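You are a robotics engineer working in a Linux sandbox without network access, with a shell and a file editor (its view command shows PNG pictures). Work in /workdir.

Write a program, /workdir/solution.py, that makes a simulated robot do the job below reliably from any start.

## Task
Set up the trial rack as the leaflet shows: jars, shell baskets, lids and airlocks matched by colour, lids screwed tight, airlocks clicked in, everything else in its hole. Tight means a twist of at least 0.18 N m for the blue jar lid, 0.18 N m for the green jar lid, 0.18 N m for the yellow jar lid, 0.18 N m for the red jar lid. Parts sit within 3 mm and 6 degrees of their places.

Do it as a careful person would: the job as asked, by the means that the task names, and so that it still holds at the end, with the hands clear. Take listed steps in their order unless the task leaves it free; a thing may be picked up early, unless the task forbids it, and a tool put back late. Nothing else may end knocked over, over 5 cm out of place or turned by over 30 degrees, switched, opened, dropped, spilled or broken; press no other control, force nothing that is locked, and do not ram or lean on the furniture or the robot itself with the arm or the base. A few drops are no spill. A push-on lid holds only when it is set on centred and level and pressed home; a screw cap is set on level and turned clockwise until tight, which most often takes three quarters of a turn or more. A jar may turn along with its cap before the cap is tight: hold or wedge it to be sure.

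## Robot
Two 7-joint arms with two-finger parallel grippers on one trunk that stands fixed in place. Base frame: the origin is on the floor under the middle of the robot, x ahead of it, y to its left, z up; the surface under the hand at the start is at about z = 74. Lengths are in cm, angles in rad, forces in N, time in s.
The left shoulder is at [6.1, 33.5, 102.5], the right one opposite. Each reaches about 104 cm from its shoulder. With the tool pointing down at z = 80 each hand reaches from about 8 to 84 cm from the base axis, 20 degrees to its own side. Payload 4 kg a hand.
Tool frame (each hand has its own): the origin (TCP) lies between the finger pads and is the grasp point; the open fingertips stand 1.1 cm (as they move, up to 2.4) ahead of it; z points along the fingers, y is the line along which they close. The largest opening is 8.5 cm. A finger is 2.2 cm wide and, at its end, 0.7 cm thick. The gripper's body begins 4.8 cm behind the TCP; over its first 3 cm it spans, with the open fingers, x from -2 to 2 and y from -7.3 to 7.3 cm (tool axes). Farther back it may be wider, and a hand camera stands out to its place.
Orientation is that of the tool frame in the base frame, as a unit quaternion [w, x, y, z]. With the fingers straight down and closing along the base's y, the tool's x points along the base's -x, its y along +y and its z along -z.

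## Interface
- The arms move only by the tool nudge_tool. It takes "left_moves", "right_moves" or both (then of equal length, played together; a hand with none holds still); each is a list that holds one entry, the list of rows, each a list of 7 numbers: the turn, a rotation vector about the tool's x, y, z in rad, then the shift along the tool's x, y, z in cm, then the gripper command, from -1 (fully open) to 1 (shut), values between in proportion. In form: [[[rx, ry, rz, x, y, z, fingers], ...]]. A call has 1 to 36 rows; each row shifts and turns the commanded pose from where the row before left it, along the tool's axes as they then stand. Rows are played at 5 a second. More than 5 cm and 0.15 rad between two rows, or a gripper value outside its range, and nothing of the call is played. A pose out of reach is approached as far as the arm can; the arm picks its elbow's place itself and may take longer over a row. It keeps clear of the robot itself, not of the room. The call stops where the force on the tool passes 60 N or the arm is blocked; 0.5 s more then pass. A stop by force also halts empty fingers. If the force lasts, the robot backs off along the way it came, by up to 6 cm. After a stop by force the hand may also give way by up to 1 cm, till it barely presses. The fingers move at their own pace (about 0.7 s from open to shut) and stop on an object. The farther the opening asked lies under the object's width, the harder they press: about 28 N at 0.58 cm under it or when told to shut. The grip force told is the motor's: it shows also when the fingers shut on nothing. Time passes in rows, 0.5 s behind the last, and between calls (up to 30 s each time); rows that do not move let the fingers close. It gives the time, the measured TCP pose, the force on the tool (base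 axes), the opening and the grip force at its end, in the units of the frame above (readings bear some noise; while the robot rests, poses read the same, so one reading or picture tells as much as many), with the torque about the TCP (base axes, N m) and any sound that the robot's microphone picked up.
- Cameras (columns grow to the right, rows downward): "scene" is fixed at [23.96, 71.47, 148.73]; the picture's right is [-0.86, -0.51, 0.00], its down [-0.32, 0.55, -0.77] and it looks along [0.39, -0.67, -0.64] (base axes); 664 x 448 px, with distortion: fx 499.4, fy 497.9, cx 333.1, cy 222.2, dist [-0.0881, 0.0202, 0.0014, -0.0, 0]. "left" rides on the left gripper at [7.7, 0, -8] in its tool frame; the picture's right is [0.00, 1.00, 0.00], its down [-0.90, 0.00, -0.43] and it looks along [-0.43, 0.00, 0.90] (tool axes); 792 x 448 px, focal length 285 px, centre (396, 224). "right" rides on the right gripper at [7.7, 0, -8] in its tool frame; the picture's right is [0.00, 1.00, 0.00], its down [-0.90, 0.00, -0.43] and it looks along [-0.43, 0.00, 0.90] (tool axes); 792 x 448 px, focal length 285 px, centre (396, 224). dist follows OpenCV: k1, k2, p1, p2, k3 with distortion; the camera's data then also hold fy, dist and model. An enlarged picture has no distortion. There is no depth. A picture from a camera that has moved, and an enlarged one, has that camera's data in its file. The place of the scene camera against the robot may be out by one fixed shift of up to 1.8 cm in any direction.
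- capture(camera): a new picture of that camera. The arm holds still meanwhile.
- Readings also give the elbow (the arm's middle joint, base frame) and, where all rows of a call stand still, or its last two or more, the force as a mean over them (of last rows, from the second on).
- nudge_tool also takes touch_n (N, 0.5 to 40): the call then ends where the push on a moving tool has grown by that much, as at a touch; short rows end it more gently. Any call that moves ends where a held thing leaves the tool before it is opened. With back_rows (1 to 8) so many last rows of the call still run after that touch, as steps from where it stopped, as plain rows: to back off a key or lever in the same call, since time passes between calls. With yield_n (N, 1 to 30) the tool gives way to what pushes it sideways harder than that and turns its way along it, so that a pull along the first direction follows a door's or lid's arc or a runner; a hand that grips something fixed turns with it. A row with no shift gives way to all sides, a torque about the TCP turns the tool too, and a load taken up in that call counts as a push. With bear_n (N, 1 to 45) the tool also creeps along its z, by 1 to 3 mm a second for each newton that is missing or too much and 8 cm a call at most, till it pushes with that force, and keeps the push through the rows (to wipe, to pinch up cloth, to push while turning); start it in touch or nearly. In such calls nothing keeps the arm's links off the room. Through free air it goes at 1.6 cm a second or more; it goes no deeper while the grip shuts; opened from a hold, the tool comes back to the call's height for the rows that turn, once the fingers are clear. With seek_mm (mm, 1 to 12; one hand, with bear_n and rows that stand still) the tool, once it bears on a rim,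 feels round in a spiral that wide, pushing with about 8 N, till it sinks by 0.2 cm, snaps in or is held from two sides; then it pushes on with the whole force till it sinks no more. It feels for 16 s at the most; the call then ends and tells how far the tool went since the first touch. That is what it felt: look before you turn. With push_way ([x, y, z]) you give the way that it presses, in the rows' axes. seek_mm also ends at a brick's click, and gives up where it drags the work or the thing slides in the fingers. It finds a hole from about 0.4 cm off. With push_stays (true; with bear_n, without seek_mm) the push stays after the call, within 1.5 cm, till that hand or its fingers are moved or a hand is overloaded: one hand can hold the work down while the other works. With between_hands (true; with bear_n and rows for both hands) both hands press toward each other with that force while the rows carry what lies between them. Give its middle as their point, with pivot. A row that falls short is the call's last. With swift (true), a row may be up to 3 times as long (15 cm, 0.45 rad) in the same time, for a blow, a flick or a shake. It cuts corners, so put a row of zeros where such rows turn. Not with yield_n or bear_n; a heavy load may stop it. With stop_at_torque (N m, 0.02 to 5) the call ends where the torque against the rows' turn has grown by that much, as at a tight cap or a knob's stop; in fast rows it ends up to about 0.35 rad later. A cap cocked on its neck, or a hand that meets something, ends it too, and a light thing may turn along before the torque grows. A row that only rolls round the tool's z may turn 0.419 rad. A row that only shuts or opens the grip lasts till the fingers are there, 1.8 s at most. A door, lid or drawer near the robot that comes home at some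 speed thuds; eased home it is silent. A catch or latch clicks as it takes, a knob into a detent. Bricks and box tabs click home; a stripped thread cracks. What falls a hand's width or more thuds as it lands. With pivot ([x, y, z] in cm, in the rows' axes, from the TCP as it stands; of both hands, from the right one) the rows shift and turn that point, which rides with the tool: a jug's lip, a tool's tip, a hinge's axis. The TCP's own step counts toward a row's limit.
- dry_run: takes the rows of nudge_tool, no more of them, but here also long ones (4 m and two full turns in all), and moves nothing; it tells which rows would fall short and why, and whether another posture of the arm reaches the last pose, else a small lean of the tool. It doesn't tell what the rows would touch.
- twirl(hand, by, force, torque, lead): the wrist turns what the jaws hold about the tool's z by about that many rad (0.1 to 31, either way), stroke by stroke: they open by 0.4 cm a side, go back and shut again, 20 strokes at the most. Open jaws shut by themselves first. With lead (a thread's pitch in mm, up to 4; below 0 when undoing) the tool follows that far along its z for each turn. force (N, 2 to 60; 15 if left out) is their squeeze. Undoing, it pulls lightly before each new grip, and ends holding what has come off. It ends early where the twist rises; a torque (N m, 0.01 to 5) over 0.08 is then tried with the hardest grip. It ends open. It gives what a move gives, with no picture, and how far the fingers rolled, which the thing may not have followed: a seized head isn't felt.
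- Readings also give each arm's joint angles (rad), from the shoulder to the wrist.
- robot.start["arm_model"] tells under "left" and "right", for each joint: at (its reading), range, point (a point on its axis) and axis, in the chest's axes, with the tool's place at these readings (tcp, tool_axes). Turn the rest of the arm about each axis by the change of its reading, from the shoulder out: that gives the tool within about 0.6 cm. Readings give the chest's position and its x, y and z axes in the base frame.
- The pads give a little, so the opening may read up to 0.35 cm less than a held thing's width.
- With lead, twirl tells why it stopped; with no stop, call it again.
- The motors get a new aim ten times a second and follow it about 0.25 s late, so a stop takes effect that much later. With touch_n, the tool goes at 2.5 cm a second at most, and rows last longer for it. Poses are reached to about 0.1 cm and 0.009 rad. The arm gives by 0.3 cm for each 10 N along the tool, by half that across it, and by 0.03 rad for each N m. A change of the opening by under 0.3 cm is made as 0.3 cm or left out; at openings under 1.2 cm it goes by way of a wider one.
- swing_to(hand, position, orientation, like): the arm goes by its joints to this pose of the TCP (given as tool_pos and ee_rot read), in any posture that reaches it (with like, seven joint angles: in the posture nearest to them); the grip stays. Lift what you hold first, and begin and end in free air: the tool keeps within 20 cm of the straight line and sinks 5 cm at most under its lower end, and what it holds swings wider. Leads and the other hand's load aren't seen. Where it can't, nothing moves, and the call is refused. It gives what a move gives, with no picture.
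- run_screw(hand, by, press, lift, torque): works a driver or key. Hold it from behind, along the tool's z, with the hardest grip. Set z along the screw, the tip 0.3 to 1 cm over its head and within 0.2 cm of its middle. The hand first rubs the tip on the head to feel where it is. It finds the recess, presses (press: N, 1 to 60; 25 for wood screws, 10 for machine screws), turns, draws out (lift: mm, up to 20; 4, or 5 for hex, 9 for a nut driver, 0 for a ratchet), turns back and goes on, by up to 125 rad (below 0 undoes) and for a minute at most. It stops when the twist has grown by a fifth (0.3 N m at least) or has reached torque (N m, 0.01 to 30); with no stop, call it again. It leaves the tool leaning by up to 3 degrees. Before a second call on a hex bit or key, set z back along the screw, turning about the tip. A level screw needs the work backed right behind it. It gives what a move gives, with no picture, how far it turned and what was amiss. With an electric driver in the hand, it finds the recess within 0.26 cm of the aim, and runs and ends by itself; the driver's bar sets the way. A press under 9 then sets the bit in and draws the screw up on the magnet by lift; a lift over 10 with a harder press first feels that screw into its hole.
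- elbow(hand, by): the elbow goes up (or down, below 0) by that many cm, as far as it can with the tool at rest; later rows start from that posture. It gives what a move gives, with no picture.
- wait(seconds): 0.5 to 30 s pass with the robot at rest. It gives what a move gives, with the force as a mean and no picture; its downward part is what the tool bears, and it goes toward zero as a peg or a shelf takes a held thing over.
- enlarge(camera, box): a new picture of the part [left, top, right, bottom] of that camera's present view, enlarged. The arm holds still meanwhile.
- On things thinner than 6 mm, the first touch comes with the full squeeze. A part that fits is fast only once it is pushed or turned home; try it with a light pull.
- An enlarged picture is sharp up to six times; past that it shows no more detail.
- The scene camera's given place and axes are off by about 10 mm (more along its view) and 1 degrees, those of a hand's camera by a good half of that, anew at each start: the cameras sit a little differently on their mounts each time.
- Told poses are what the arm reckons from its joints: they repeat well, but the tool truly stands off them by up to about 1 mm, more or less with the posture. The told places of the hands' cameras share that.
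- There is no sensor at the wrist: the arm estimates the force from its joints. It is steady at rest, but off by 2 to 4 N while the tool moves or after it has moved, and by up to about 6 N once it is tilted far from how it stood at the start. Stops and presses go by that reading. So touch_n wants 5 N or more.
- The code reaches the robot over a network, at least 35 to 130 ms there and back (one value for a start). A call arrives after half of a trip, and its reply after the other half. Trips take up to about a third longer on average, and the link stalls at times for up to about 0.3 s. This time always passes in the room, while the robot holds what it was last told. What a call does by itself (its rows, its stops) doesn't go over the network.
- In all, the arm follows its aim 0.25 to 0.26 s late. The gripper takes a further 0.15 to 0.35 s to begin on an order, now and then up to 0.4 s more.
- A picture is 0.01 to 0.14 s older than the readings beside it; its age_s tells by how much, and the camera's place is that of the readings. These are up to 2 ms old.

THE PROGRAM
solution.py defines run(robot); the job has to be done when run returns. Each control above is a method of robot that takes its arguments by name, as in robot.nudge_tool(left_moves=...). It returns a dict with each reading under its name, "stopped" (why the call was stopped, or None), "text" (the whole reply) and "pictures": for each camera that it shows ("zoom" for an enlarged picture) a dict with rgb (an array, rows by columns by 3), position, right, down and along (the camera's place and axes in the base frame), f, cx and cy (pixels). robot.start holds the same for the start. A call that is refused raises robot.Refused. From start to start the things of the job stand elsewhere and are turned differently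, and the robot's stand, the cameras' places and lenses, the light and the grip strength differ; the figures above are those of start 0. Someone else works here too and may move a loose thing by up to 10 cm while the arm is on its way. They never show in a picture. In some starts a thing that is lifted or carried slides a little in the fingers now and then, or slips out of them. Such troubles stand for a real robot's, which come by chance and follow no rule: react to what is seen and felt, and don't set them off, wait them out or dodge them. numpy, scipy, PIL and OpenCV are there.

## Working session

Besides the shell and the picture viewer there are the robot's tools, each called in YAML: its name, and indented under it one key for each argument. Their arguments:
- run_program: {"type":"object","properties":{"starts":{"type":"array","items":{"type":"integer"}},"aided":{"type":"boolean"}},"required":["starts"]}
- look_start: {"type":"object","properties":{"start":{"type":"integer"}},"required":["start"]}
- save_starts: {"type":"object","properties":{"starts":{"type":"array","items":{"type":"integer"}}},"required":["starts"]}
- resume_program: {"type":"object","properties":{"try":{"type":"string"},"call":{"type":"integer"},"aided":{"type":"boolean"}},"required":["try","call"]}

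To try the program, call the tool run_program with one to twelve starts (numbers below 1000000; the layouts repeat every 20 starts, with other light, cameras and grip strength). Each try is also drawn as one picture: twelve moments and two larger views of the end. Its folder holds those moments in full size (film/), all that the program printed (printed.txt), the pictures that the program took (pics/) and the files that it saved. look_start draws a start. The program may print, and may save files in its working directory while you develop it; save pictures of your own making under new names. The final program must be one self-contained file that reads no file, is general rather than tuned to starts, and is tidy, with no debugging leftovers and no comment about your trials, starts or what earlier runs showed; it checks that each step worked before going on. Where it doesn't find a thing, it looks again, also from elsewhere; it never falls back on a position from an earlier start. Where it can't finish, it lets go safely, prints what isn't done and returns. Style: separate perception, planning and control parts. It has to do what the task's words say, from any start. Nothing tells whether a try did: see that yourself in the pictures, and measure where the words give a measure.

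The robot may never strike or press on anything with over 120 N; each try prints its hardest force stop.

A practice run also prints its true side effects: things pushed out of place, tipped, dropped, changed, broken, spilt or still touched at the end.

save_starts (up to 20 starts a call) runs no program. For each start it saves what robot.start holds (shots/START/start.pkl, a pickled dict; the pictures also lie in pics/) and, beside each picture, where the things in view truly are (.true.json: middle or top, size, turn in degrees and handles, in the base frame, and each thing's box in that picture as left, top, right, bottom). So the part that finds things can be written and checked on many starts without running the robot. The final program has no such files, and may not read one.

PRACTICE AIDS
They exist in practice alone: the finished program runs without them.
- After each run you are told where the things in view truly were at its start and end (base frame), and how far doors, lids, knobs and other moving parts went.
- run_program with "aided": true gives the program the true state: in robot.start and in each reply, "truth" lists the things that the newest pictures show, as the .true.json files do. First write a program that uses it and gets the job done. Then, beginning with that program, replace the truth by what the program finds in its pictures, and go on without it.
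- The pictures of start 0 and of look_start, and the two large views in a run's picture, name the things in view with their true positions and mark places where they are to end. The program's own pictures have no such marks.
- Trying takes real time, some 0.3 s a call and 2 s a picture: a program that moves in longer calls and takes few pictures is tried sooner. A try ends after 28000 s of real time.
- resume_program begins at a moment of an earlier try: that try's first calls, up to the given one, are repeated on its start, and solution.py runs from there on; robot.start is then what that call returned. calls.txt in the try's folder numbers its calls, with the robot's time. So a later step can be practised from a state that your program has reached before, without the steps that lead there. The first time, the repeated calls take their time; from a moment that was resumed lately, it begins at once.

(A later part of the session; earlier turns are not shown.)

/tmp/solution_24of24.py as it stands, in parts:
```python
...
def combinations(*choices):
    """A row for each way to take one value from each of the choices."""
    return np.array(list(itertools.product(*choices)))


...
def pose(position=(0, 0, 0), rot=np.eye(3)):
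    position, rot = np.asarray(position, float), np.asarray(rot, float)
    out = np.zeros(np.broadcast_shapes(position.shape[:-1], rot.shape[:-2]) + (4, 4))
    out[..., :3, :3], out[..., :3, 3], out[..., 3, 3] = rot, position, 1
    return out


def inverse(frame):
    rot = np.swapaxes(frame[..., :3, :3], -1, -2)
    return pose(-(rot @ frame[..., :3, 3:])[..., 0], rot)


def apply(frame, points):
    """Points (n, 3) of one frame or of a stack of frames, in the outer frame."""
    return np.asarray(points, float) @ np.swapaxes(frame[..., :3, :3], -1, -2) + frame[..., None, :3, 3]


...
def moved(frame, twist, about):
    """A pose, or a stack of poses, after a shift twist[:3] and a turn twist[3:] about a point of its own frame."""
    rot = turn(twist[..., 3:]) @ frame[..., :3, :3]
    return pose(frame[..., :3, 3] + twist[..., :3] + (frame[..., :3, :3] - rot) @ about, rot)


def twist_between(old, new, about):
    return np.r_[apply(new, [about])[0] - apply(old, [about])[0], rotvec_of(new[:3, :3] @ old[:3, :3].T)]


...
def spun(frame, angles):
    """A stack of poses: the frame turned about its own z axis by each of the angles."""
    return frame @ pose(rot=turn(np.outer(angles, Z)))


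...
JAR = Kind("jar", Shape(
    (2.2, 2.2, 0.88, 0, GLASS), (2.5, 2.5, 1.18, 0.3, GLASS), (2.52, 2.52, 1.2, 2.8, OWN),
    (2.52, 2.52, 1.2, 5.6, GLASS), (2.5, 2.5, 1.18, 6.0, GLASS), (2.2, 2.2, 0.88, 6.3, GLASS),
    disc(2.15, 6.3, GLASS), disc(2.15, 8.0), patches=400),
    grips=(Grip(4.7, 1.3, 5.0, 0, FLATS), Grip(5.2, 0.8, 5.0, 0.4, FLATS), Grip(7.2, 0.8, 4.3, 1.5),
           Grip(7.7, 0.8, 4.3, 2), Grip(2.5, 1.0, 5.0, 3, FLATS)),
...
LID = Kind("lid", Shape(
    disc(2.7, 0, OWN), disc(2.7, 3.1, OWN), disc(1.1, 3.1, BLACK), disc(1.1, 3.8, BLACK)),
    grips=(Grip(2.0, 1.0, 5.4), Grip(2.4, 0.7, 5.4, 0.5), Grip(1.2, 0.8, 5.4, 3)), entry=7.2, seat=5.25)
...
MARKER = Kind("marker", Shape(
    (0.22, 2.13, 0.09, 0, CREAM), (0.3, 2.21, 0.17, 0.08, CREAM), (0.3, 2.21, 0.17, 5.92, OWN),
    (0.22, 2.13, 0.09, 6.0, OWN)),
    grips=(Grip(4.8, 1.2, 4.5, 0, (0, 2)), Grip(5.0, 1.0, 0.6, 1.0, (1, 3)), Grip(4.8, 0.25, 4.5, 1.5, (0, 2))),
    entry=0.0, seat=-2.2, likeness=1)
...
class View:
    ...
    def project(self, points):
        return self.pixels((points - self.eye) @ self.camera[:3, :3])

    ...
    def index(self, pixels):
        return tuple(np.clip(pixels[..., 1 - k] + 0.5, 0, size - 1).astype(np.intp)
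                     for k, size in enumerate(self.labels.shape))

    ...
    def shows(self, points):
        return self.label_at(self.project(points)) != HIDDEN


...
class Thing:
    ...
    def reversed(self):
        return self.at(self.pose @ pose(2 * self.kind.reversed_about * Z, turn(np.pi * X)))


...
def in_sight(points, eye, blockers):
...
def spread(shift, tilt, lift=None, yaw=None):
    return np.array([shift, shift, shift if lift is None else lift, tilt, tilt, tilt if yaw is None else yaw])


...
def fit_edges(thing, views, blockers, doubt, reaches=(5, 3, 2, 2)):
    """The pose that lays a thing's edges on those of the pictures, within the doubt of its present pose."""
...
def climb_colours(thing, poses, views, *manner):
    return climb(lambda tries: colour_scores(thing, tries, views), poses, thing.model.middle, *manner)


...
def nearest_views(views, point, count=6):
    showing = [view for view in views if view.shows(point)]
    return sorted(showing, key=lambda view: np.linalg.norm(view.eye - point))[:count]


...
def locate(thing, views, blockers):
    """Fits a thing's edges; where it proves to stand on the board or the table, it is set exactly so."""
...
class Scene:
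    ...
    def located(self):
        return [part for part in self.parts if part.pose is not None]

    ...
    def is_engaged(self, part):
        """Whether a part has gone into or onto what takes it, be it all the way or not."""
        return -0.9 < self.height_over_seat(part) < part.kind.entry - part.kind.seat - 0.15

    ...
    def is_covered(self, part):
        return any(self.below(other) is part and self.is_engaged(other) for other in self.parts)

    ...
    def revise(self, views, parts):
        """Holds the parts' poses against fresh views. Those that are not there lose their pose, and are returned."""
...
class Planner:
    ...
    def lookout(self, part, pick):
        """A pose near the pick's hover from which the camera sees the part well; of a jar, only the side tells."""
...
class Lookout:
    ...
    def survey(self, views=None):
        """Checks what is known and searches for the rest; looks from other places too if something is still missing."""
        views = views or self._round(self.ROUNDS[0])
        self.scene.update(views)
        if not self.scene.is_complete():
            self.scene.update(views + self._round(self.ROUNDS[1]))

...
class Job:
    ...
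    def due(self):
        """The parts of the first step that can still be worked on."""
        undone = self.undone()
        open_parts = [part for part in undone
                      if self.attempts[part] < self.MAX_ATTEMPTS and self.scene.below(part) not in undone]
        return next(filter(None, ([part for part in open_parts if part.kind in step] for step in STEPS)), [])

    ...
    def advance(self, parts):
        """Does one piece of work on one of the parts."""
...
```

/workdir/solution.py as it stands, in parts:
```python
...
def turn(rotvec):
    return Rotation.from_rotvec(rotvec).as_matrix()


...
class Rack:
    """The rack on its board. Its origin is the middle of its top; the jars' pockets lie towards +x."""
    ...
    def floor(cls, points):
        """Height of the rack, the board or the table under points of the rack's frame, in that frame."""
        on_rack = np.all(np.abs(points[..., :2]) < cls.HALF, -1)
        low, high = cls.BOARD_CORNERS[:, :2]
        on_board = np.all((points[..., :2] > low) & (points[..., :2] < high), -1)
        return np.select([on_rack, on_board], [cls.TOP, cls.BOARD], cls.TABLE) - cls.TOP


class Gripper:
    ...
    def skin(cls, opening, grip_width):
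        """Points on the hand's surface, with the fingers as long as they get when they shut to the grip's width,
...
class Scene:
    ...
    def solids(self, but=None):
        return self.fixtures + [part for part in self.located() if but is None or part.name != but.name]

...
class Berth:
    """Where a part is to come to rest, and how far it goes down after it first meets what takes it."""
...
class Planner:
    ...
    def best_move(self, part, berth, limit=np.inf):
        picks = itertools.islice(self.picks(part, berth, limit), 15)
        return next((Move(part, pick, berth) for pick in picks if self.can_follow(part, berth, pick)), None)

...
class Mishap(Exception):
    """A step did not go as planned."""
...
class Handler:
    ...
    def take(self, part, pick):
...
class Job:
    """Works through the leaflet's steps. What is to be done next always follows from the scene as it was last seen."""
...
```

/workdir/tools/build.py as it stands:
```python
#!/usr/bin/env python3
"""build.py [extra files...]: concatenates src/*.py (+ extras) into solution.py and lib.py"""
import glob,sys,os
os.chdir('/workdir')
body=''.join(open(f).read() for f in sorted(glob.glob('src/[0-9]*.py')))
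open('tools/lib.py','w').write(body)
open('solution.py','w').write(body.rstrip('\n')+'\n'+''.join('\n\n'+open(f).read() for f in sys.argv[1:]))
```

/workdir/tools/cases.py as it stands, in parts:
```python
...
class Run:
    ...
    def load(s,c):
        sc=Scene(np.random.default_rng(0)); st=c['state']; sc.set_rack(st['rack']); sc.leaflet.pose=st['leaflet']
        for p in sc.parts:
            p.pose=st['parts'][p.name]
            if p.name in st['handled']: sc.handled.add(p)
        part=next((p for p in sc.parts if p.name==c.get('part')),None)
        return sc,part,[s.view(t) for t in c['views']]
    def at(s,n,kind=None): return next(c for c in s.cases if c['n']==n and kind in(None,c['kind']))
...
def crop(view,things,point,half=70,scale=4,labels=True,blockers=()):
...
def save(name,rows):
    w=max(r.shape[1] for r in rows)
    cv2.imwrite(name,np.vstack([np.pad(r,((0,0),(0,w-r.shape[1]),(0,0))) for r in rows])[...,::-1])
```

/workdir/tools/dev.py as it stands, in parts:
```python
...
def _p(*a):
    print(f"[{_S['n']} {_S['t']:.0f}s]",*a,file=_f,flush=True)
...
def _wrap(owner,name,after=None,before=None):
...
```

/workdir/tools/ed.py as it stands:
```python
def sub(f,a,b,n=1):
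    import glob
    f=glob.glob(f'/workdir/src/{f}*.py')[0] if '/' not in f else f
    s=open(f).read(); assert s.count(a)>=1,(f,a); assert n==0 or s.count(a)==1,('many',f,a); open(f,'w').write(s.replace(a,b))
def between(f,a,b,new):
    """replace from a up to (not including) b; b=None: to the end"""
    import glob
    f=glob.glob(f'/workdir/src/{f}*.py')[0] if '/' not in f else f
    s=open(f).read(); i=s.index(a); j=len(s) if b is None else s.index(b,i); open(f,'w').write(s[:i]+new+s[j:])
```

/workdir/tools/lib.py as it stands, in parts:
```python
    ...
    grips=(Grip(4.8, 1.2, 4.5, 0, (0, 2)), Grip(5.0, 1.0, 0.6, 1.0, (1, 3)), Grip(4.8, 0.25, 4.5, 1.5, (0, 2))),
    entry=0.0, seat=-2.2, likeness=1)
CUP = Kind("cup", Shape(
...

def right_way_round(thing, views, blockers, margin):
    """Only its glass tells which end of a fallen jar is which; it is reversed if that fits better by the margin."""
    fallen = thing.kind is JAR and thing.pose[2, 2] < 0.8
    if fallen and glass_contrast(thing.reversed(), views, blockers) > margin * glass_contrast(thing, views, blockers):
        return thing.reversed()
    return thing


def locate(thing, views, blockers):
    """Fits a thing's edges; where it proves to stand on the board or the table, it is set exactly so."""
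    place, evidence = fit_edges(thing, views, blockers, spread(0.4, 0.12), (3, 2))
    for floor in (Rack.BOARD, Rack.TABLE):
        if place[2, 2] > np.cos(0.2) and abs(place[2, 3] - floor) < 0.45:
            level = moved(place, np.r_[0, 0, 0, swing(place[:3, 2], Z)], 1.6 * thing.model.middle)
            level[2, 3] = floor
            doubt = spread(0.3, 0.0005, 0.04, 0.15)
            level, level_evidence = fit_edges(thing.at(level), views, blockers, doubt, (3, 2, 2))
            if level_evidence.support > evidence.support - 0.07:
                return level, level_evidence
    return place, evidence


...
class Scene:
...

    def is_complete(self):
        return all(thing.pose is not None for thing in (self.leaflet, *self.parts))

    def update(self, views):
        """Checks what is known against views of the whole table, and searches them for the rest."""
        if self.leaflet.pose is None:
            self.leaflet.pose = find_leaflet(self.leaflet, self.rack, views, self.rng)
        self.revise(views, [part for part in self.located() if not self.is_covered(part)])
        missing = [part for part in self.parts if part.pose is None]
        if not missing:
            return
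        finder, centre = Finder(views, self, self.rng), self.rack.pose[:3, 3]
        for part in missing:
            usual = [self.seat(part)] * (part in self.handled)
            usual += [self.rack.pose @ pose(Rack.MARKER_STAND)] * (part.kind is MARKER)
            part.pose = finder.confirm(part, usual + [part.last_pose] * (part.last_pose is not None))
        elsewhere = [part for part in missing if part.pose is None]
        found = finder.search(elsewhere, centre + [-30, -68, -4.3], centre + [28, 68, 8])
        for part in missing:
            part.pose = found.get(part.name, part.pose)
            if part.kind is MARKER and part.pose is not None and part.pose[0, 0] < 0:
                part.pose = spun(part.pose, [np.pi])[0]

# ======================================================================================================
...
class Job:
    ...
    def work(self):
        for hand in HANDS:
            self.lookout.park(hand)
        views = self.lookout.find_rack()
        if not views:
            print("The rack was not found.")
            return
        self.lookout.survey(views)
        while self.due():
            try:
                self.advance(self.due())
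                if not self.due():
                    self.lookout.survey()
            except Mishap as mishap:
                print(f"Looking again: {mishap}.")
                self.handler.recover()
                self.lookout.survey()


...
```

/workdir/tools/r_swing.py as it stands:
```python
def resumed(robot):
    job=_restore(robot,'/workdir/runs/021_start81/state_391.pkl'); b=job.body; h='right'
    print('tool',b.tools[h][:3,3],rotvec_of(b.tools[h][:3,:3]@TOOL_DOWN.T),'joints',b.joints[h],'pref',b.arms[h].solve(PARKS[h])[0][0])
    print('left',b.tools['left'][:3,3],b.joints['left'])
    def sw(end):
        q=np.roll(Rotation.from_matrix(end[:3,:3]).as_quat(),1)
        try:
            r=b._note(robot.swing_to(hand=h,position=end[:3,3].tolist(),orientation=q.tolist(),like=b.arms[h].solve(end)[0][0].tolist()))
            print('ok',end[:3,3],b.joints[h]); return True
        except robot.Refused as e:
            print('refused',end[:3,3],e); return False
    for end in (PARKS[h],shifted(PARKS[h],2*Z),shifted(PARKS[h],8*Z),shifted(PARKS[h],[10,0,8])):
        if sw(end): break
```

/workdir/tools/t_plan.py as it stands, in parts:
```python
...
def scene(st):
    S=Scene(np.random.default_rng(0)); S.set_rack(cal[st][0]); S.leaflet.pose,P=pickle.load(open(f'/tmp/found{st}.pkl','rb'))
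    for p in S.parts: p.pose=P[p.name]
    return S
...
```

```bash
cd /workdir && grep -n -i "marker" runs/013_start12/dev.txt | cut -c1-260 | tail -20; echo; grep -n -i "marker" runs/015_start42/dev.txt | cut -c1-260 | tail -12; cat tools/cases.py; cat tools/ed.py; cat tools/stop.py; df -h /workdir | tail -1; nproc
```

```text
257:[467 1293s] MOVE 0.2s ('marker [38.86 13.99 77.9 ] tilt0.0 yaw0 truth[39.  14.  77.9] tilt0 yaw-90.0', 'left', 'cost 0.3 tilt 10', 4.8, 6.1, 'seat')
258:[469 1298s]   refit 1 sup 0.82 n94 share 0.91 [ 0.23  0.06 -0.04 -0.    0.01 -0.27] marker [39.09 14.05 77.87] tilt0.0 yaw-0 truth[39.  14.  77.9] tilt0 yaw-90.0 over inf
262:[476 1313s]   held 2 sup 0.91 in tool [-0.09  0.04  0.14 -0.14 -0.55 -0.5 ] marker [49.67 -2.54 82.72] tilt0.2 yaw1 truth[49.6 -2.6 82.9] tilt0 yaw-89.0
267:[481 1318s]   held 2 sup 0.80 in tool [-0.03 -0.    0.04 -0.07  0.19  0.06] marker [49.52 -2.53 82.88] tilt0.5 yaw-0 truth[49.4 -2.6 83.1] tilt1 yaw-90.0
276:[488 1338s]   held 2 sup 0.79 in tool [-0.01  0.03 -0.06 -0.68  0.35 -1.83] marker [49.48 -2.32 82.25] tilt0.8 yaw2 truth[49.3 -2.4 82.6] tilt4 yaw-88.0
279:[491 1339s]   held 2 sup 0.76 in tool [-0.01 -0.   -0.03  0.03  0.44 -0.23] marker [49.43 -2.49 83.11] tilt0.7 yaw0 truth[49.2 -2.5 83.4] tilt4 yaw-90.0
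286:[497 1346s]   held 2 sup 0.78 in tool [-0.    0.    0.   -0.01  1.56  0.2 ] marker [49.37 -2.41 82.21] tilt1.6 yaw-0 truth[49.1 -2.4 82.6] tilt4 yaw-90.0
289:[500 1348s]   held 2 sup 0.74 in tool [ 0.01 -0.04 -0.19  0.69  1.79 -1.22] marker [49.49 -2.55 83.16] tilt2.5 yaw1 truth[49.3 -2.5 83.3] tilt3 yaw-90.0
292:[503 1349s]   held 2 sup 0.82 in tool [-0.01 -0.   -0.03  0.13  0.67  0.66] marker [49.45 -2.46 83.06] tilt0.6 yaw-1 truth[49.3 -2.5 83.2] tilt1 yaw-91.0
299:[508 1366s] MISHAP the marker did not go in
301:[545 1436s] update 4s 12 missing ['marker'] found []
302:[571 1492s] update 5s 24 missing ['marker'] found []
314:[588 1531s] MISHAP the marker is not to be seen
315:[621 1586s] update 4s 12 missing ['marker'] found []
316:[647 1642s] update 6s 24 missing ['marker'] found []
317:[647 1642s] MISHAP the marker is not to be seen
318:[680 1704s] update 5s 12 missing ['marker'] found []
319:[706 1761s] update 6s 24 missing ['marker'] found []

251:[480 1292s] MOVE 0.2s ('marker [43.99 -1.06 77.93] tilt0.0 yaw-0 truth[44.  -1.  77.9] tilt0 yaw-90.0', 'left', 'cost 0.2 tilt 10', 4.8, 6.1, 'seat')
252:[482 1298s]   refit 1 sup 0.94 n59 share 1.00 [-0.03 -0.01  0.01  0.02  0.03 -0.07] marker [43.96 -1.08 77.93] tilt0.0 yaw-0 truth[44.  -1.  77.9] tilt0 yaw-90.0 over inf
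256:[518 1365s] update 5s 12 missing ['marker'] found []
257:[544 1422s] update 7s 24 missing ['marker'] found []
269:[561 1465s] MISHAP the marker is not to be seen
270:[592 1516s] update 5s 12 missing ['marker'] found []
271:[620 1577s] update 6s 24 missing ['marker'] found []
272:[620 1577s] MISHAP the marker is not to be seen
273:[651 1635s] update 6s 12 missing ['marker'] found []
274:[679 1696s] update 7s 24 missing ['marker'] found []
"""offline access to cases.pkl of a run"""
import sys,glob,json,pickle,os
sys.path.insert(0,'/workdir/tools')
from lib import *
import lib
np.set_printoptions(precision=2,suppress=True,linewidth=200)
_TN={'funnel':'small pink funnel','bottle':'small vinegar bottle','marker':'batch marker','cup':'dosing cup'}
def tname(p): return _TN.get(p.name) or f"{p.colour} "+{'jar':'trial jar','basket':'shell basket','lid':'jar lid','airlock':'airlock'}[p.kind.name]
class Run:
    def __init__(s,d):
        s.d=d if d.startswith('/') else '/workdir/runs/'+d
        s.cases=pickle.load(open(s.d+'/cases.pkl','rb'))
        fs=sorted(glob.glob(s.d+'/pics/*.png'),key=lambda f:(int(os.path.basename(f).split('_')[0]),f))
        s.files=[f for f in fs if not os.path.basename(f).startswith('000_')]
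    def view(s,t):
        index,hand,balance,camera,tool,hulls=t
        f=s.files[index]; j=json.load(open(f[:-4]+'.json'))
        pic=dict(j,rgb=cv2.imread(f)[...,::-1])
        axes=np.array([pic["right"],pic["down"],pic["along"]]).T
        told=pose(pic["position"],Rotation.from_matrix(axes).as_matrix())
        mount=inverse(told)@camera
        v=View(Shot(hand,pic,told,tool,hulls.astype(float)),balance,mount)
        v.camera,v.tool,v.file=camera,tool,f
        return v
    def load(s,c):
        sc=Scene(np.random.default_rng(0)); st=c['state']; sc.set_rack(st['rack']); sc.leaflet.pose=st['leaflet']
        for p in sc.parts:
            p.pose=st['parts'][p.name]
            if p.name in st['handled']: sc.handled.add(p)
        part=next((p for p in sc.parts if p.name==c.get('part')),None)
        return sc,part,[s.view(t) for t in c['views']]
    def at(s,n,kind=None): return next(c for c in s.cases if c['n']==n and kind in(None,c['kind']))
PAL=np.array([[150,110,70],[0,60,255],[0,200,0],[255,255,0],[255,0,0],[255,100,220],[255,130,0],[130,70,0],[170,170,170],[255,255,255],[0,0,0],[255,150,150],[60,0,70]],np.uint8)
def crop(view,things,point,half=70,scale=4,labels=True,blockers=()):
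    c=view.project(point).round().astype(int)
    H,W=view.rgb.shape[:2]
    x0,y0=np.clip(c[0]-half,0,max(W-2*half,0)),np.clip(c[1]-half,0,max(H-2*half,0))
    out=[]
    for k,im in enumerate([view.rgb,view.rgb]+[PAL[view.labels]]*labels):
        im=cv2.resize(im[y0:y0+2*half,x0:x0+2*half],None,fx=scale,fy=scale,interpolation=cv2.INTER_CUBIC if k<2 else cv2.INTER_NEAREST)
        if k:
          for th,col in zip(things,[(0,255,255),(255,0,255),(0,255,0)]*9):
            e=visible_edges(th,view.variant(view.all_labels),blockers,glass=True)
            for p in view.project(e.points): cv2.circle(im,tuple((((p-[x0,y0])+0.5)*scale).round().astype(int).tolist()),1,col,-1)
        out.append(im)
    return np.hstack(out)
def save(name,rows):
    w=max(r.shape[1] for r in rows)
    cv2.imwrite(name,np.vstack([np.pad(r,((0,0),(0,w-r.shape[1]),(0,0))) for r in rows])[...,::-1])
def sub(f,a,b,n=1):
    import glob
    f=glob.glob(f'/workdir/src/{f}*.py')[0] if '/' not in f else f
    s=open(f).read(); assert s.count(a)>=1,(f,a); assert n==0 or s.count(a)==1,('many',f,a); open(f,'w').write(s.replace(a,b))
def between(f,a,b,new):
    """replace from a up to (not including) b; b=None: to the end"""
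    import glob
    f=glob.glob(f'/workdir/src/{f}*.py')[0] if '/' not in f else f
    s=open(f).read(); i=s.index(a); j=len(s) if b is None else s.index(b,i); open(f,'w').write(s[:i]+new+s[j:])
# smoke test: end after the first piece of work
_due=Job.due
Job.due=lambda job:[] if sum(job.attempts.values())>=1 and not job.handler.load else _due(job)
Lookout.survey=(lambda f:lambda s,views=None:views and f(s,views))(Lookout.survey)
/dev/vda        252G  7.6G   74G  10% /
2
```

```bash
cd /workdir/tools && cat > t_ink.py <<'E'
from cases import *
rows=[]
for d in ['021_start81','021_start92','021_start66']:
    r=Run(d); ups=[c for c in r.cases if c['kind']=='update']; c=ups[0]
    sc,_,V=r.load(c); st=r.cases[r.cases.index(c)+1 if len(ups)<2 or r.cases.index(ups[1])>1 else 2]['state']
    m=next(p for p in sc.parts if p.kind is MARKER); m.pose=st['parts']['marker']
    vs=nearest_views(V,m.middle)
    rows.append(np.hstack([crop(v,[m],m.middle,half=45,scale=3,labels=False)[:,:270] for v in vs]))
r=Run('013_start12'); print(len(r.cases),[ (c['n'],c['kind']) for c in r.cases[-8:]]); print(r.cases[-1]['truth'].get('batch marker'))
save('/tmp/ink.png',rows)
E
./py t_ink.py; ls ../runs | grep 021
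```

```text
021_start69
021_start74
021_start80
021_start81
021_start82
021_start83
021_start84
021_start88
021_start92
021_start93
021_start96
021_start98Traceback (most recent call last):
  File "/workdir/tools/t_ink.py", line 4, in <module>
    r=Run(d); ups=[c for c in r.cases if c['kind']=='update']; c=ups[0]
  File "/workdir/tools/cases.py", line 12, in __init__
    s.cases=pickle.load(open(s.d+'/cases.pkl','rb'))
                        ~~~~^^^^^^^^^^^^^^^^^^^^^^^
FileNotFoundError: [Errno 2] No such file or directory: '/workdir/runs/021_start66/cases.pkl'
```

```bash
cd /workdir/tools && sed -i 's/021_start66/021_start69/' t_ink.py && ./py t_ink.py
```

```text
88 [(571, 'update'), (573, 'refit'), (580, 'held'), (586, 'refit'), (621, 'update'), (647, 'update'), (680, 'update'), (706, 'update')]
{'name': 'batch marker', 'centre': [49.0, -2.4, 80.9], 'size': [4.5, 0.6, 6.0], 'yaw': -92.0, 'tilt': 0, 'foot_top_z': [77.9, 83.9]}
```

View /tmp/ink.png

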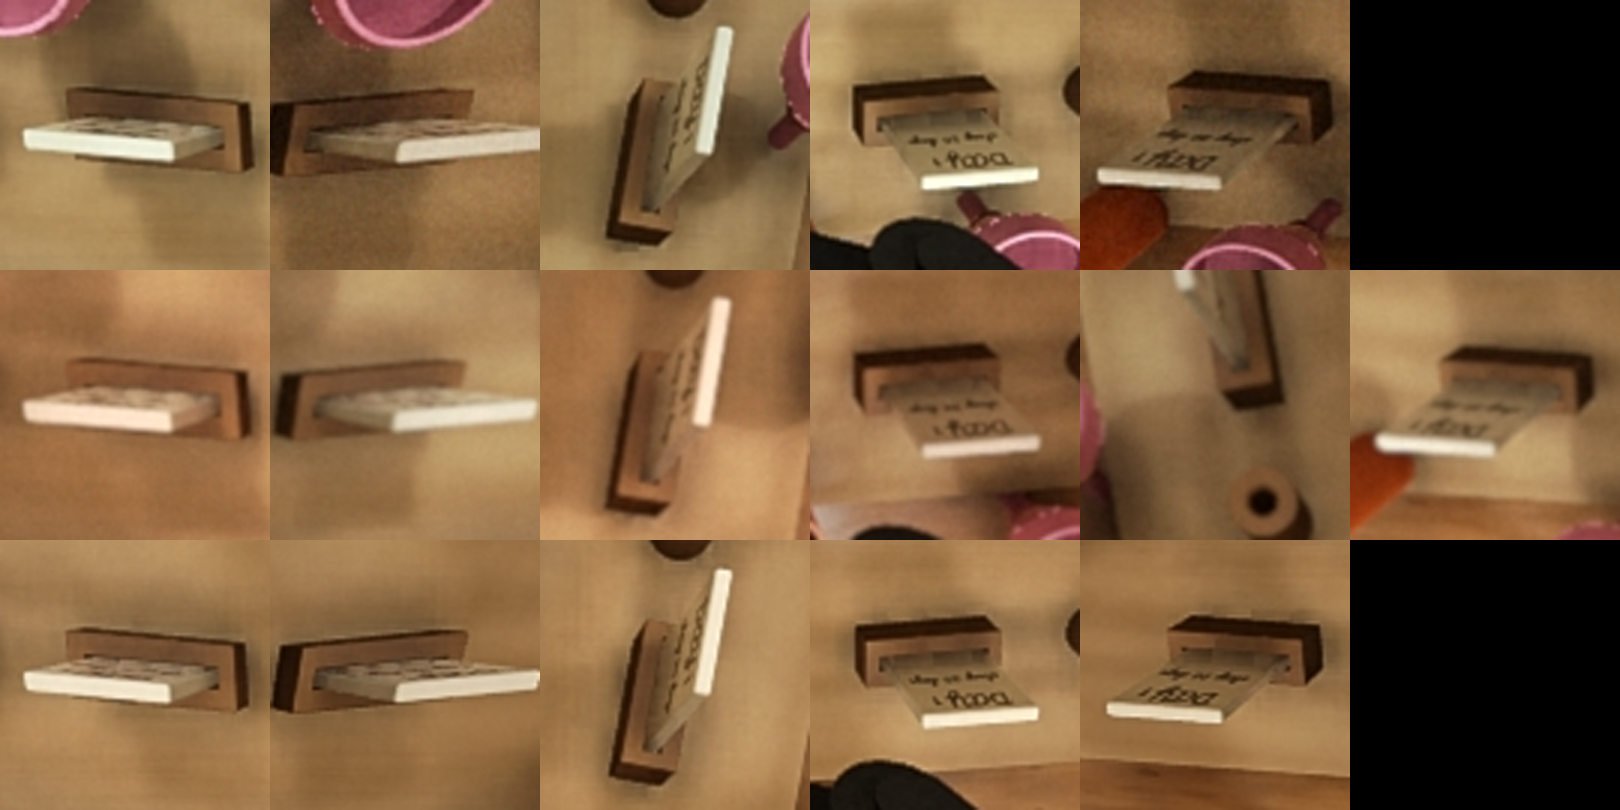

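```bash
cd /workdir/tools && cat > /tmp/e1.py <<'E'
import sys; sys.path.insert(0,'/workdir/tools')
from ed import *
sub('20','''    entry=0.0, seat=-2.2, likeness=1)''','''    entry=0.0, seat=-2.2, likeness=1, reversed_about=3.0)''')
between('30','def right_way_round(','def locate(','''def ink_contrast(thing, views, blockers):
    """How much the brightness varies over the upper part of the marker's face, which is written on."""
    contrasts = []
    for view in views:
        side = np.sign(apply(inverse(thing.pose), [view.eye])[0, 0])
        points = apply(thing.pose, combinations([0.3 * side], np.arange(-1.5, 1.55, 0.1), np.arange(3.3, 5.45, 0.1)))
        seen = view.shows(points) & in_sight(points, view.eye, blockers)
        if seen.mean() > 0.5:
            contrasts.append(np.log(view.rgb[view.index(view.project(points[seen]))].mean(1) + 4).std())
    return np.mean(contrasts or [np.nan])


def right_way_round(thing, views, blockers, margin):
    """Only a fallen jar's glass and a fallen marker's ink tell which end is which. The thing is reversed if that
    fits better by the margin."""
    clue = {JAR: glass_contrast, MARKER: ink_contrast}.get(thing.kind) if thing.pose[2, 2] < 0.8 else None
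    if clue and clue(thing.reversed(), views, blockers) > margin * clue(thing, views, blockers):
        return thing.reversed()
    return thing


''')
sub('30','''    def is_complete(self):''','''    def follow_rack(self, views):
        """The rack stands loose on its board; where it has moved, so has what sits in it."""
        place, evidence = fit_edges(self.rack, views, self.located(), spread(0.3, 0.0005, 0.02, 0.02), (8, 6, 4, 3, 2))
        if evidence.support > 0.6:
            motion = place @ inverse(self.rack.pose)
            for thing in [self.rack, self.fixtures[0], *filter(self.is_engaged, self.parts)]:
                thing.pose = motion @ thing.pose

    def is_complete(self):''')
sub('30','''        self.revise(views, [part for part in self.located() if not self.is_covered(part)])
''','''        if self.handled:
            self.follow_rack(views)
        self.revise(views, [part for part in self.located() if not self.is_covered(part)])
''')
sub('30','''            if part.kind is MARKER and part.pose is not None and part.pose[0, 0] < 0:
                part.pose = spun(part.pose, [np.pi])[0]
''','''            if part.kind is MARKER and part.pose is not None and part.pose[:3, 0] @ (Z - X) > 0:
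                part.pose = spun(part.pose, [np.pi])[0]        # its faces are alike; the nearer or upper is the front
''')
sub('70','''        while self.due():
            try:
                self.advance(self.due())
                if not self.due():
                    self.lookout.survey()
''','''        while self.due():
            parts = self.due()
            try:
                self.advance(parts)
                screwing_is_over = parts[0].kind is LID and not set(parts) & set(self.due())
                if screwing_is_over or not self.due():
                    self.lookout.survey()
''')
E
python3 /tmp/e1.py && cd /workdir && python3 tools/build.py && cd tools && cat > t_follow.py <<'E'
from cases import *
import sys
for d in sys.argv[1:]:
    r=Run(d)
    for c in [c for c in r.cases if c['kind']=='update']:
        sc,_,V=r.load(c); old=sc.rack.pose
        place,ev=fit_edges(sc.rack,V,sc.located(),spread(0.3,0.0005,0.02,0.02),(8,6,4,3,2))
        s=f"{d} {c['n']} sup {ev.support:.2f} n {ev.expected} {twist_between(old,place,0*X)*[1,1,1,57,57,57]}"
        for tw in ([0.4,0.3,0,0,0,0.035],[-0.3,-0.6,0,0,0,-0.05]):
            m=moved(old,np.array(tw),0*X)
            p2,e2=fit_edges(sc.rack.at(m),V,[p.at(m@inverse(old)@p.pose) if sc.is_engaged(p) else p for p in sc.located()],spread(0.3,0.0005,0.02,0.02),(8,6,4,3,2))
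            s+=f" | {e2.support:.2f} {(twist_between(place,p2,0*X)*[1,1,1,57,57,57])[[0,1,5]]}"
        print(s)
E
./py t_follow.py 021_start81 021_start92 021_start69 021_start80 021_start84 021_start96
```

```text
021_start81 36 sup 0.95 n 3600 [-0.   -0.    0.   -0.    0.   -0.01] | 0.94 [0.02 0.   0.06] | 0.73 [-0.22 -0.01 -0.89]
021_start81 332 sup 0.94 n 2347 [-0.05 -0.01  0.   -0.   -0.01 -0.16] | 0.72 [0.22 0.03 0.91] | 0.63 [-0.25 -0.13 -1.64]
021_start81 455 sup 0.93 n 2162 [-0.04  0.    0.    0.   -0.01 -0.12] | 0.71 [0.25 0.04 1.  ] | 0.62 [-0.27 -0.14 -1.65]
021_start81 538 sup 0.92 n 1645 [-0.04 -0.01  0.    0.   -0.01 -0.12] | 0.73 [0.3  0.04 1.18] | 0.58 [-0.25 -0.24 -2.26]
021_start92 36 sup 0.92 n 3685 [ 0.    0.    0.01  0.01 -0.    0.01] | 0.91 [ 0.01 -0.    0.06] | 0.70 [-0.19 -0.01 -0.82]
021_start92 432 sup 0.91 n 2207 [ 0.01  0.01  0.01  0.   -0.   -0.02] | 0.65 [0.22 0.03 0.95] | 0.52 [-0.28 -0.16 -1.78]
021_start92 515 sup 0.89 n 1695 [ 0.    0.    0.    0.   -0.01 -0.02] | 0.67 [0.26 0.02 1.09] | 0.53 [-0.27 -0.27 -2.5 ]
021_start69 38 sup 0.96 n 3697 [-0.    0.    0.01  0.   -0.   -0.01] | 0.96 [0.01 0.   0.02] | 0.76 [-0.17 -0.01 -0.72]
021_start69 468 sup 0.91 n 1605 [-0.   -0.    0.01 -0.01  0.   -0.03] | 0.73 [0.22 0.   0.92] | 0.57 [-0.26 -0.22 -2.16]
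021_start80 36 sup 0.95 n 3774 [-0.    0.    0.01 -0.   -0.   -0.  ] | 0.95 [0.01 0.   0.03] | 0.78 [-0.17 -0.01 -0.74]
021_start80 511 sup 0.92 n 1788 [-0.04 -0.03  0.    0.   -0.    0.04] | 0.75 [0.24 0.03 1.05] | 0.62 [-0.22 -0.21 -2.41]
021_start84 38 sup 0.95 n 3527 [-0.    0.    0.01  0.01  0.    0.02] | 0.90 [ 0.02 -0.    0.07] | 0.66 [-0.22 -0.02 -1.  ]
021_start84 64 sup 0.93 n 5662 [ 0.   -0.01  0.01  0.01  0.    0.02] | 0.92 [0.01 0.   0.03] | 0.67 [-0.19 -0.02 -0.9 ]
021_start84 193 sup 0.93 n 2406 [ 0.01 -0.   -0.    0.01 -0.01  0.02] | 0.71 [0.19 0.02 0.75] | 0.56 [-0.28 -0.16 -1.85]
021_start84 496 sup 0.91 n 2132 [-0.02 -0.01  0.    0.01 -0.01 -0.05] | 0.69 [0.22 0.02 0.88] | 0.56 [-0.28 -0.17 -1.72]
021_start84 582 sup 0.90 n 1587 [-0.02 -0.02  0.01  0.   -0.01 -0.07] | 0.70 [0.28 0.02 1.15] | 0.54 [-0.22 -0.23 -2.3 ]
021_start96 38 sup 0.94 n 3556 [-0.    0.    0.01  0.01  0.    0.01] | 0.94 [0.01 0.   0.02] | 0.73 [-0.17 -0.   -0.7 ]
021_start96 109 sup 0.94 n 2963 [-0.01 -0.    0.01 -0.    0.    0.  ] | 0.79 [ 0.05 -0.01  0.17] | 0.64 [-0.24 -0.04 -1.08]
021_start96 164 sup 0.94 n 2651 [-0.01  0.01  0.01 -0.    0.    0.02] | 0.76 [ 0.11 -0.01  0.4 ] | 0.69 [-0.21 -0.03 -0.92]
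021_start96 572 sup 0.90 n 1603 [ 0.03 -0.02  0.01 -0.    0.   -0.28] | 0.70 [0.24 0.02 1.05] | 0.54 [-0.27 -0.23 -2.07]
```

```bash
cd /workdir/tools && cat > t_follow.py <<'E'
from cases import *
import sys,time
D=spread(0.5,0.0005,0.02,0.04)
def A(rack,V,B): return fit_edges(rack,V,B,D,(16,12,9,6,6,4,3,2))
def B_(rack,V,B):
    g=climb_colours(rack,rack.pose[None],V,spread(0.8,0,0,0.04),5,np.random.default_rng(0))[0]
    return fit_edges(rack.at(g),V,B,D,(8,6,4,3,2))
for d in sys.argv[1:]:
    r=Run(d)
    for c in [c for c in r.cases if c['kind']=='update'][-2:]:
        sc,_,V=r.load(c); old=sc.rack.pose
        place,ev=fit_edges(sc.rack,V,sc.located(),spread(0.3,0.0005,0.02,0.02),(8,6,4,3,2))
        for f in (A,B_):
          s=f"{d} {c['n']} {f.__name__:2s}"; t=time.time()
          for tw in ([0,0,0,0,0,0],[0.4,0.3,0,0,0,0.035],[-0.3,-0.6,0,0,0,-0.05],[0.8,0.3,0,0,0,-0.1]):
            m=moved(old,np.array(tw,float),0*X)
            p2,e2=f(sc.rack.at(m),V,[p.at(m@inverse(old)@p.pose) if sc.is_engaged(p) else p for p in sc.located()])
            s+=f" | {e2.support:.2f} {(twist_between(place,p2,0*X)*[1,1,1,57,57,57])[[0,1,5]]}"
          print(s,'%.1fs'%((time.time()-t)/4))
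E
./py t_follow.py 021_start81 021_start92 021_start69 021_start96
```

```text
021_start81 455 A  | 0.93 [-0. -0. -0.] | 0.92 [ 0.   -0.   -0.01] | 0.94 [-0.  0.  0.] | 0.57 [ 0.57 -0.05 -2.57] 0.5s
021_start81 455 B_ | 0.93 [-0. -0. -0.] | 0.92 [ 0.   -0.   -0.01] | 0.94 [0. 0. 0.] | 0.91 [-0. -0. -0.] 0.3s
021_start81 538 A  | 0.92 [-0. -0. -0.] | 0.90 [ 0.   -0.    0.01] | 0.91 [-0.    0.01  0.  ] | 0.59 [ 0.67 -0.04 -3.37] 0.4s
021_start81 538 B_ | 0.92 [-0. -0. -0.] | 0.90 [-0.   -0.    0.01] | 0.91 [-0.    0.01  0.01] | 0.87 [-0.01  0.    0.03] 0.3s
021_start92 432 A  | 0.91 [-0. -0. -0.] | 0.89 [ 0.   -0.   -0.01] | 0.92 [-0.    0.01  0.02] | 0.50 [ 0.57 -0.02 -2.81] 0.5s
021_start92 432 B_ | 0.92 [-0.  0. -0.] | 0.89 [ 0.   -0.   -0.01] | 0.92 [-0.    0.01  0.02] | 0.89 [0.   0.   0.01] 0.3s
021_start92 515 A  | 0.89 [ 0. -0. -0.] | 0.87 [-0.   -0.01 -0.02] | 0.88 [-0.    0.02  0.01] | 0.50 [ 0.57 -0.01 -3.57] 0.5s
021_start92 515 B_ | 0.89 [-0.    0.   -0.01] | 0.87 [-0.   -0.01 -0.02] | 0.88 [-0.    0.02  0.01] | 0.84 [-0.    0.    0.03] 0.3s
021_start69 38 A  | 0.96 [-0. -0.  0.] | 0.96 [0. 0. 0.] | 0.96 [-0. -0. -0.] | 0.82 [ 0.06  0.01 -0.21] 0.3s
021_start69 38 B_ | 0.96 [-0. -0. -0.] | 0.96 [ 0. -0.  0.] | 0.96 [-0. -0. -0.] | 0.96 [-0. -0. -0.] 0.2s
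021_start69 468 A  | 0.91 [-0. -0.  0.] | 0.89 [-0.01 -0.01  0.  ] | 0.92 [-0.01  0.01 -0.  ] | 0.57 [ 0.56 -0.01 -2.76] 0.4s
021_start69 468 B_ | 0.91 [-0.  0.  0.] | 0.90 [-0.01 -0.01 -0.02] | 0.92 [-0.01  0.01  0.  ] | 0.87 [-0.01  0.    0.04] 0.3s
021_start96 164 A  | 0.94 [-0.  0. -0.] | 0.92 [-0.   -0.   -0.01] | 0.95 [-0.  0.  0.] | 0.51 [ 0.53  0.01 -2.24] 0.4s
021_start96 164 B_ | 0.94 [-0.  0. -0.] | 0.92 [-0.   -0.   -0.01] | 0.95 [-0.  0.  0.] | 0.94 [-0. -0. -0.] 0.2s
021_start96 572 A  | 0.90 [ 0. -0. -0.] | 0.88 [-0.   -0.01  0.01] | 0.90 [-0.    0.01  0.03] | 0.49 [ 0.68 -0.03 -3.35] 0.4s
021_start96 572 B_ | 0.90 [-0. -0. -0.] | 0.87 [-0.   -0.01  0.  ] | 0.90 [-0.    0.01  0.03] | 0.85 [-0.   -0.    0.04] 0.3s
```

```bash
cd /workdir && cat > /tmp/e2.py <<'E'
import sys; sys.path.insert(0,'/workdir/tools')
from ed import *
between('30','    def follow_rack(','    def is_complete(','''    def follow_rack(self, views):
        """The rack stands loose on its board; where it has moved, so has what sits in it."""
        rough, _ = climb_colours(self.rack, self.rack.pose[None], views, spread(0.8, 0, 0, 0.04), 5, self.rng)
        doubt = spread(0.5, 0.0005, 0.02, 0.04)
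        place, evidence = fit_edges(self.rack.at(rough), views, self.located(), doubt, (8, 6, 4, 3, 2))
        if evidence.support > 0.72:
            motion = place @ inverse(self.rack.pose)
            for thing in [self.rack, self.fixtures[0], *filter(self.is_engaged, self.parts)]:
                thing.pose = motion @ thing.pose

''')
E
python3 /tmp/e2.py
cat > tools/x_marker.py <<'E'
# practice only: the first time that the marker is due, it is set down leaning on the board, so that it comes to lie flat
_laid={'n':0}
LAYS=1
def _lay(job,marker):
    sc,pl=job.scene,job.planner
    rng=np.random.default_rng(int(abs(sc.rack.pose[0,3])*1000)+_laid['n'])
    for _ in range(200):
        local=np.array([rng.uniform(-18,2),rng.uniform(-30,30),Rack.BOARD-Rack.TOP])
        spot=apply(sc.rack.pose,[local])[0]
        yaw=rng.uniform(0,2*np.pi); rot=turn(yaw*Z)@turn(0.35*Y)
        far=spot+3*turn(yaw*Z)@X
        room=min(np.linalg.norm((far-apply(s.pose,s.model.skin))[:,:2],axis=1).min() for s in sc.solids(marker))
        if room<4.2 or Rack.floor(apply(inverse(sc.rack.pose),[far]))[0]>-1 or apply(inverse(sc.rack.pose),[far])[0,0]<-19: continue
        rest=Berth(pose(spot-(marker.model.skin@rot[2]).min()*Z,rot))
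        move=pl.best_move(marker,rest,3)
        if move:
            _p('LAY',spot,np.degrees(yaw))
            job.handler.take(marker,move.pick); job.handler.place(rest)
            raise Mishap('laid')
_advance=Job.advance
def _adv(job,parts):
    marker=next(p for p in job.scene.parts if p.kind is MARKER)
    if marker in parts and marker.pose is not None and _laid['n']<LAYS and marker.pose[2,2]>0.9:
        _laid['n']+=1
        return _lay(job,marker)
    return _advance(job,parts)
Job.advance=_adv
_wrap(Scene,'follow_rack',lambda r,pre,sc,v:_p('  rack moved',twist_between(pre,sc.rack.pose,0*X)*[1,1,1,57,57,57]),lambda sc,v:sc.rack.pose)
E
cat > tools/x_short.py <<'E'
STEPS=((MARKER,),)
E
python3 tools/build.py tools/dev.py tools/x_marker.py tools/x_short.py && python3 -c "import ast;ast.parse(open('solution.py').read())"
```

```text
(no output)
```

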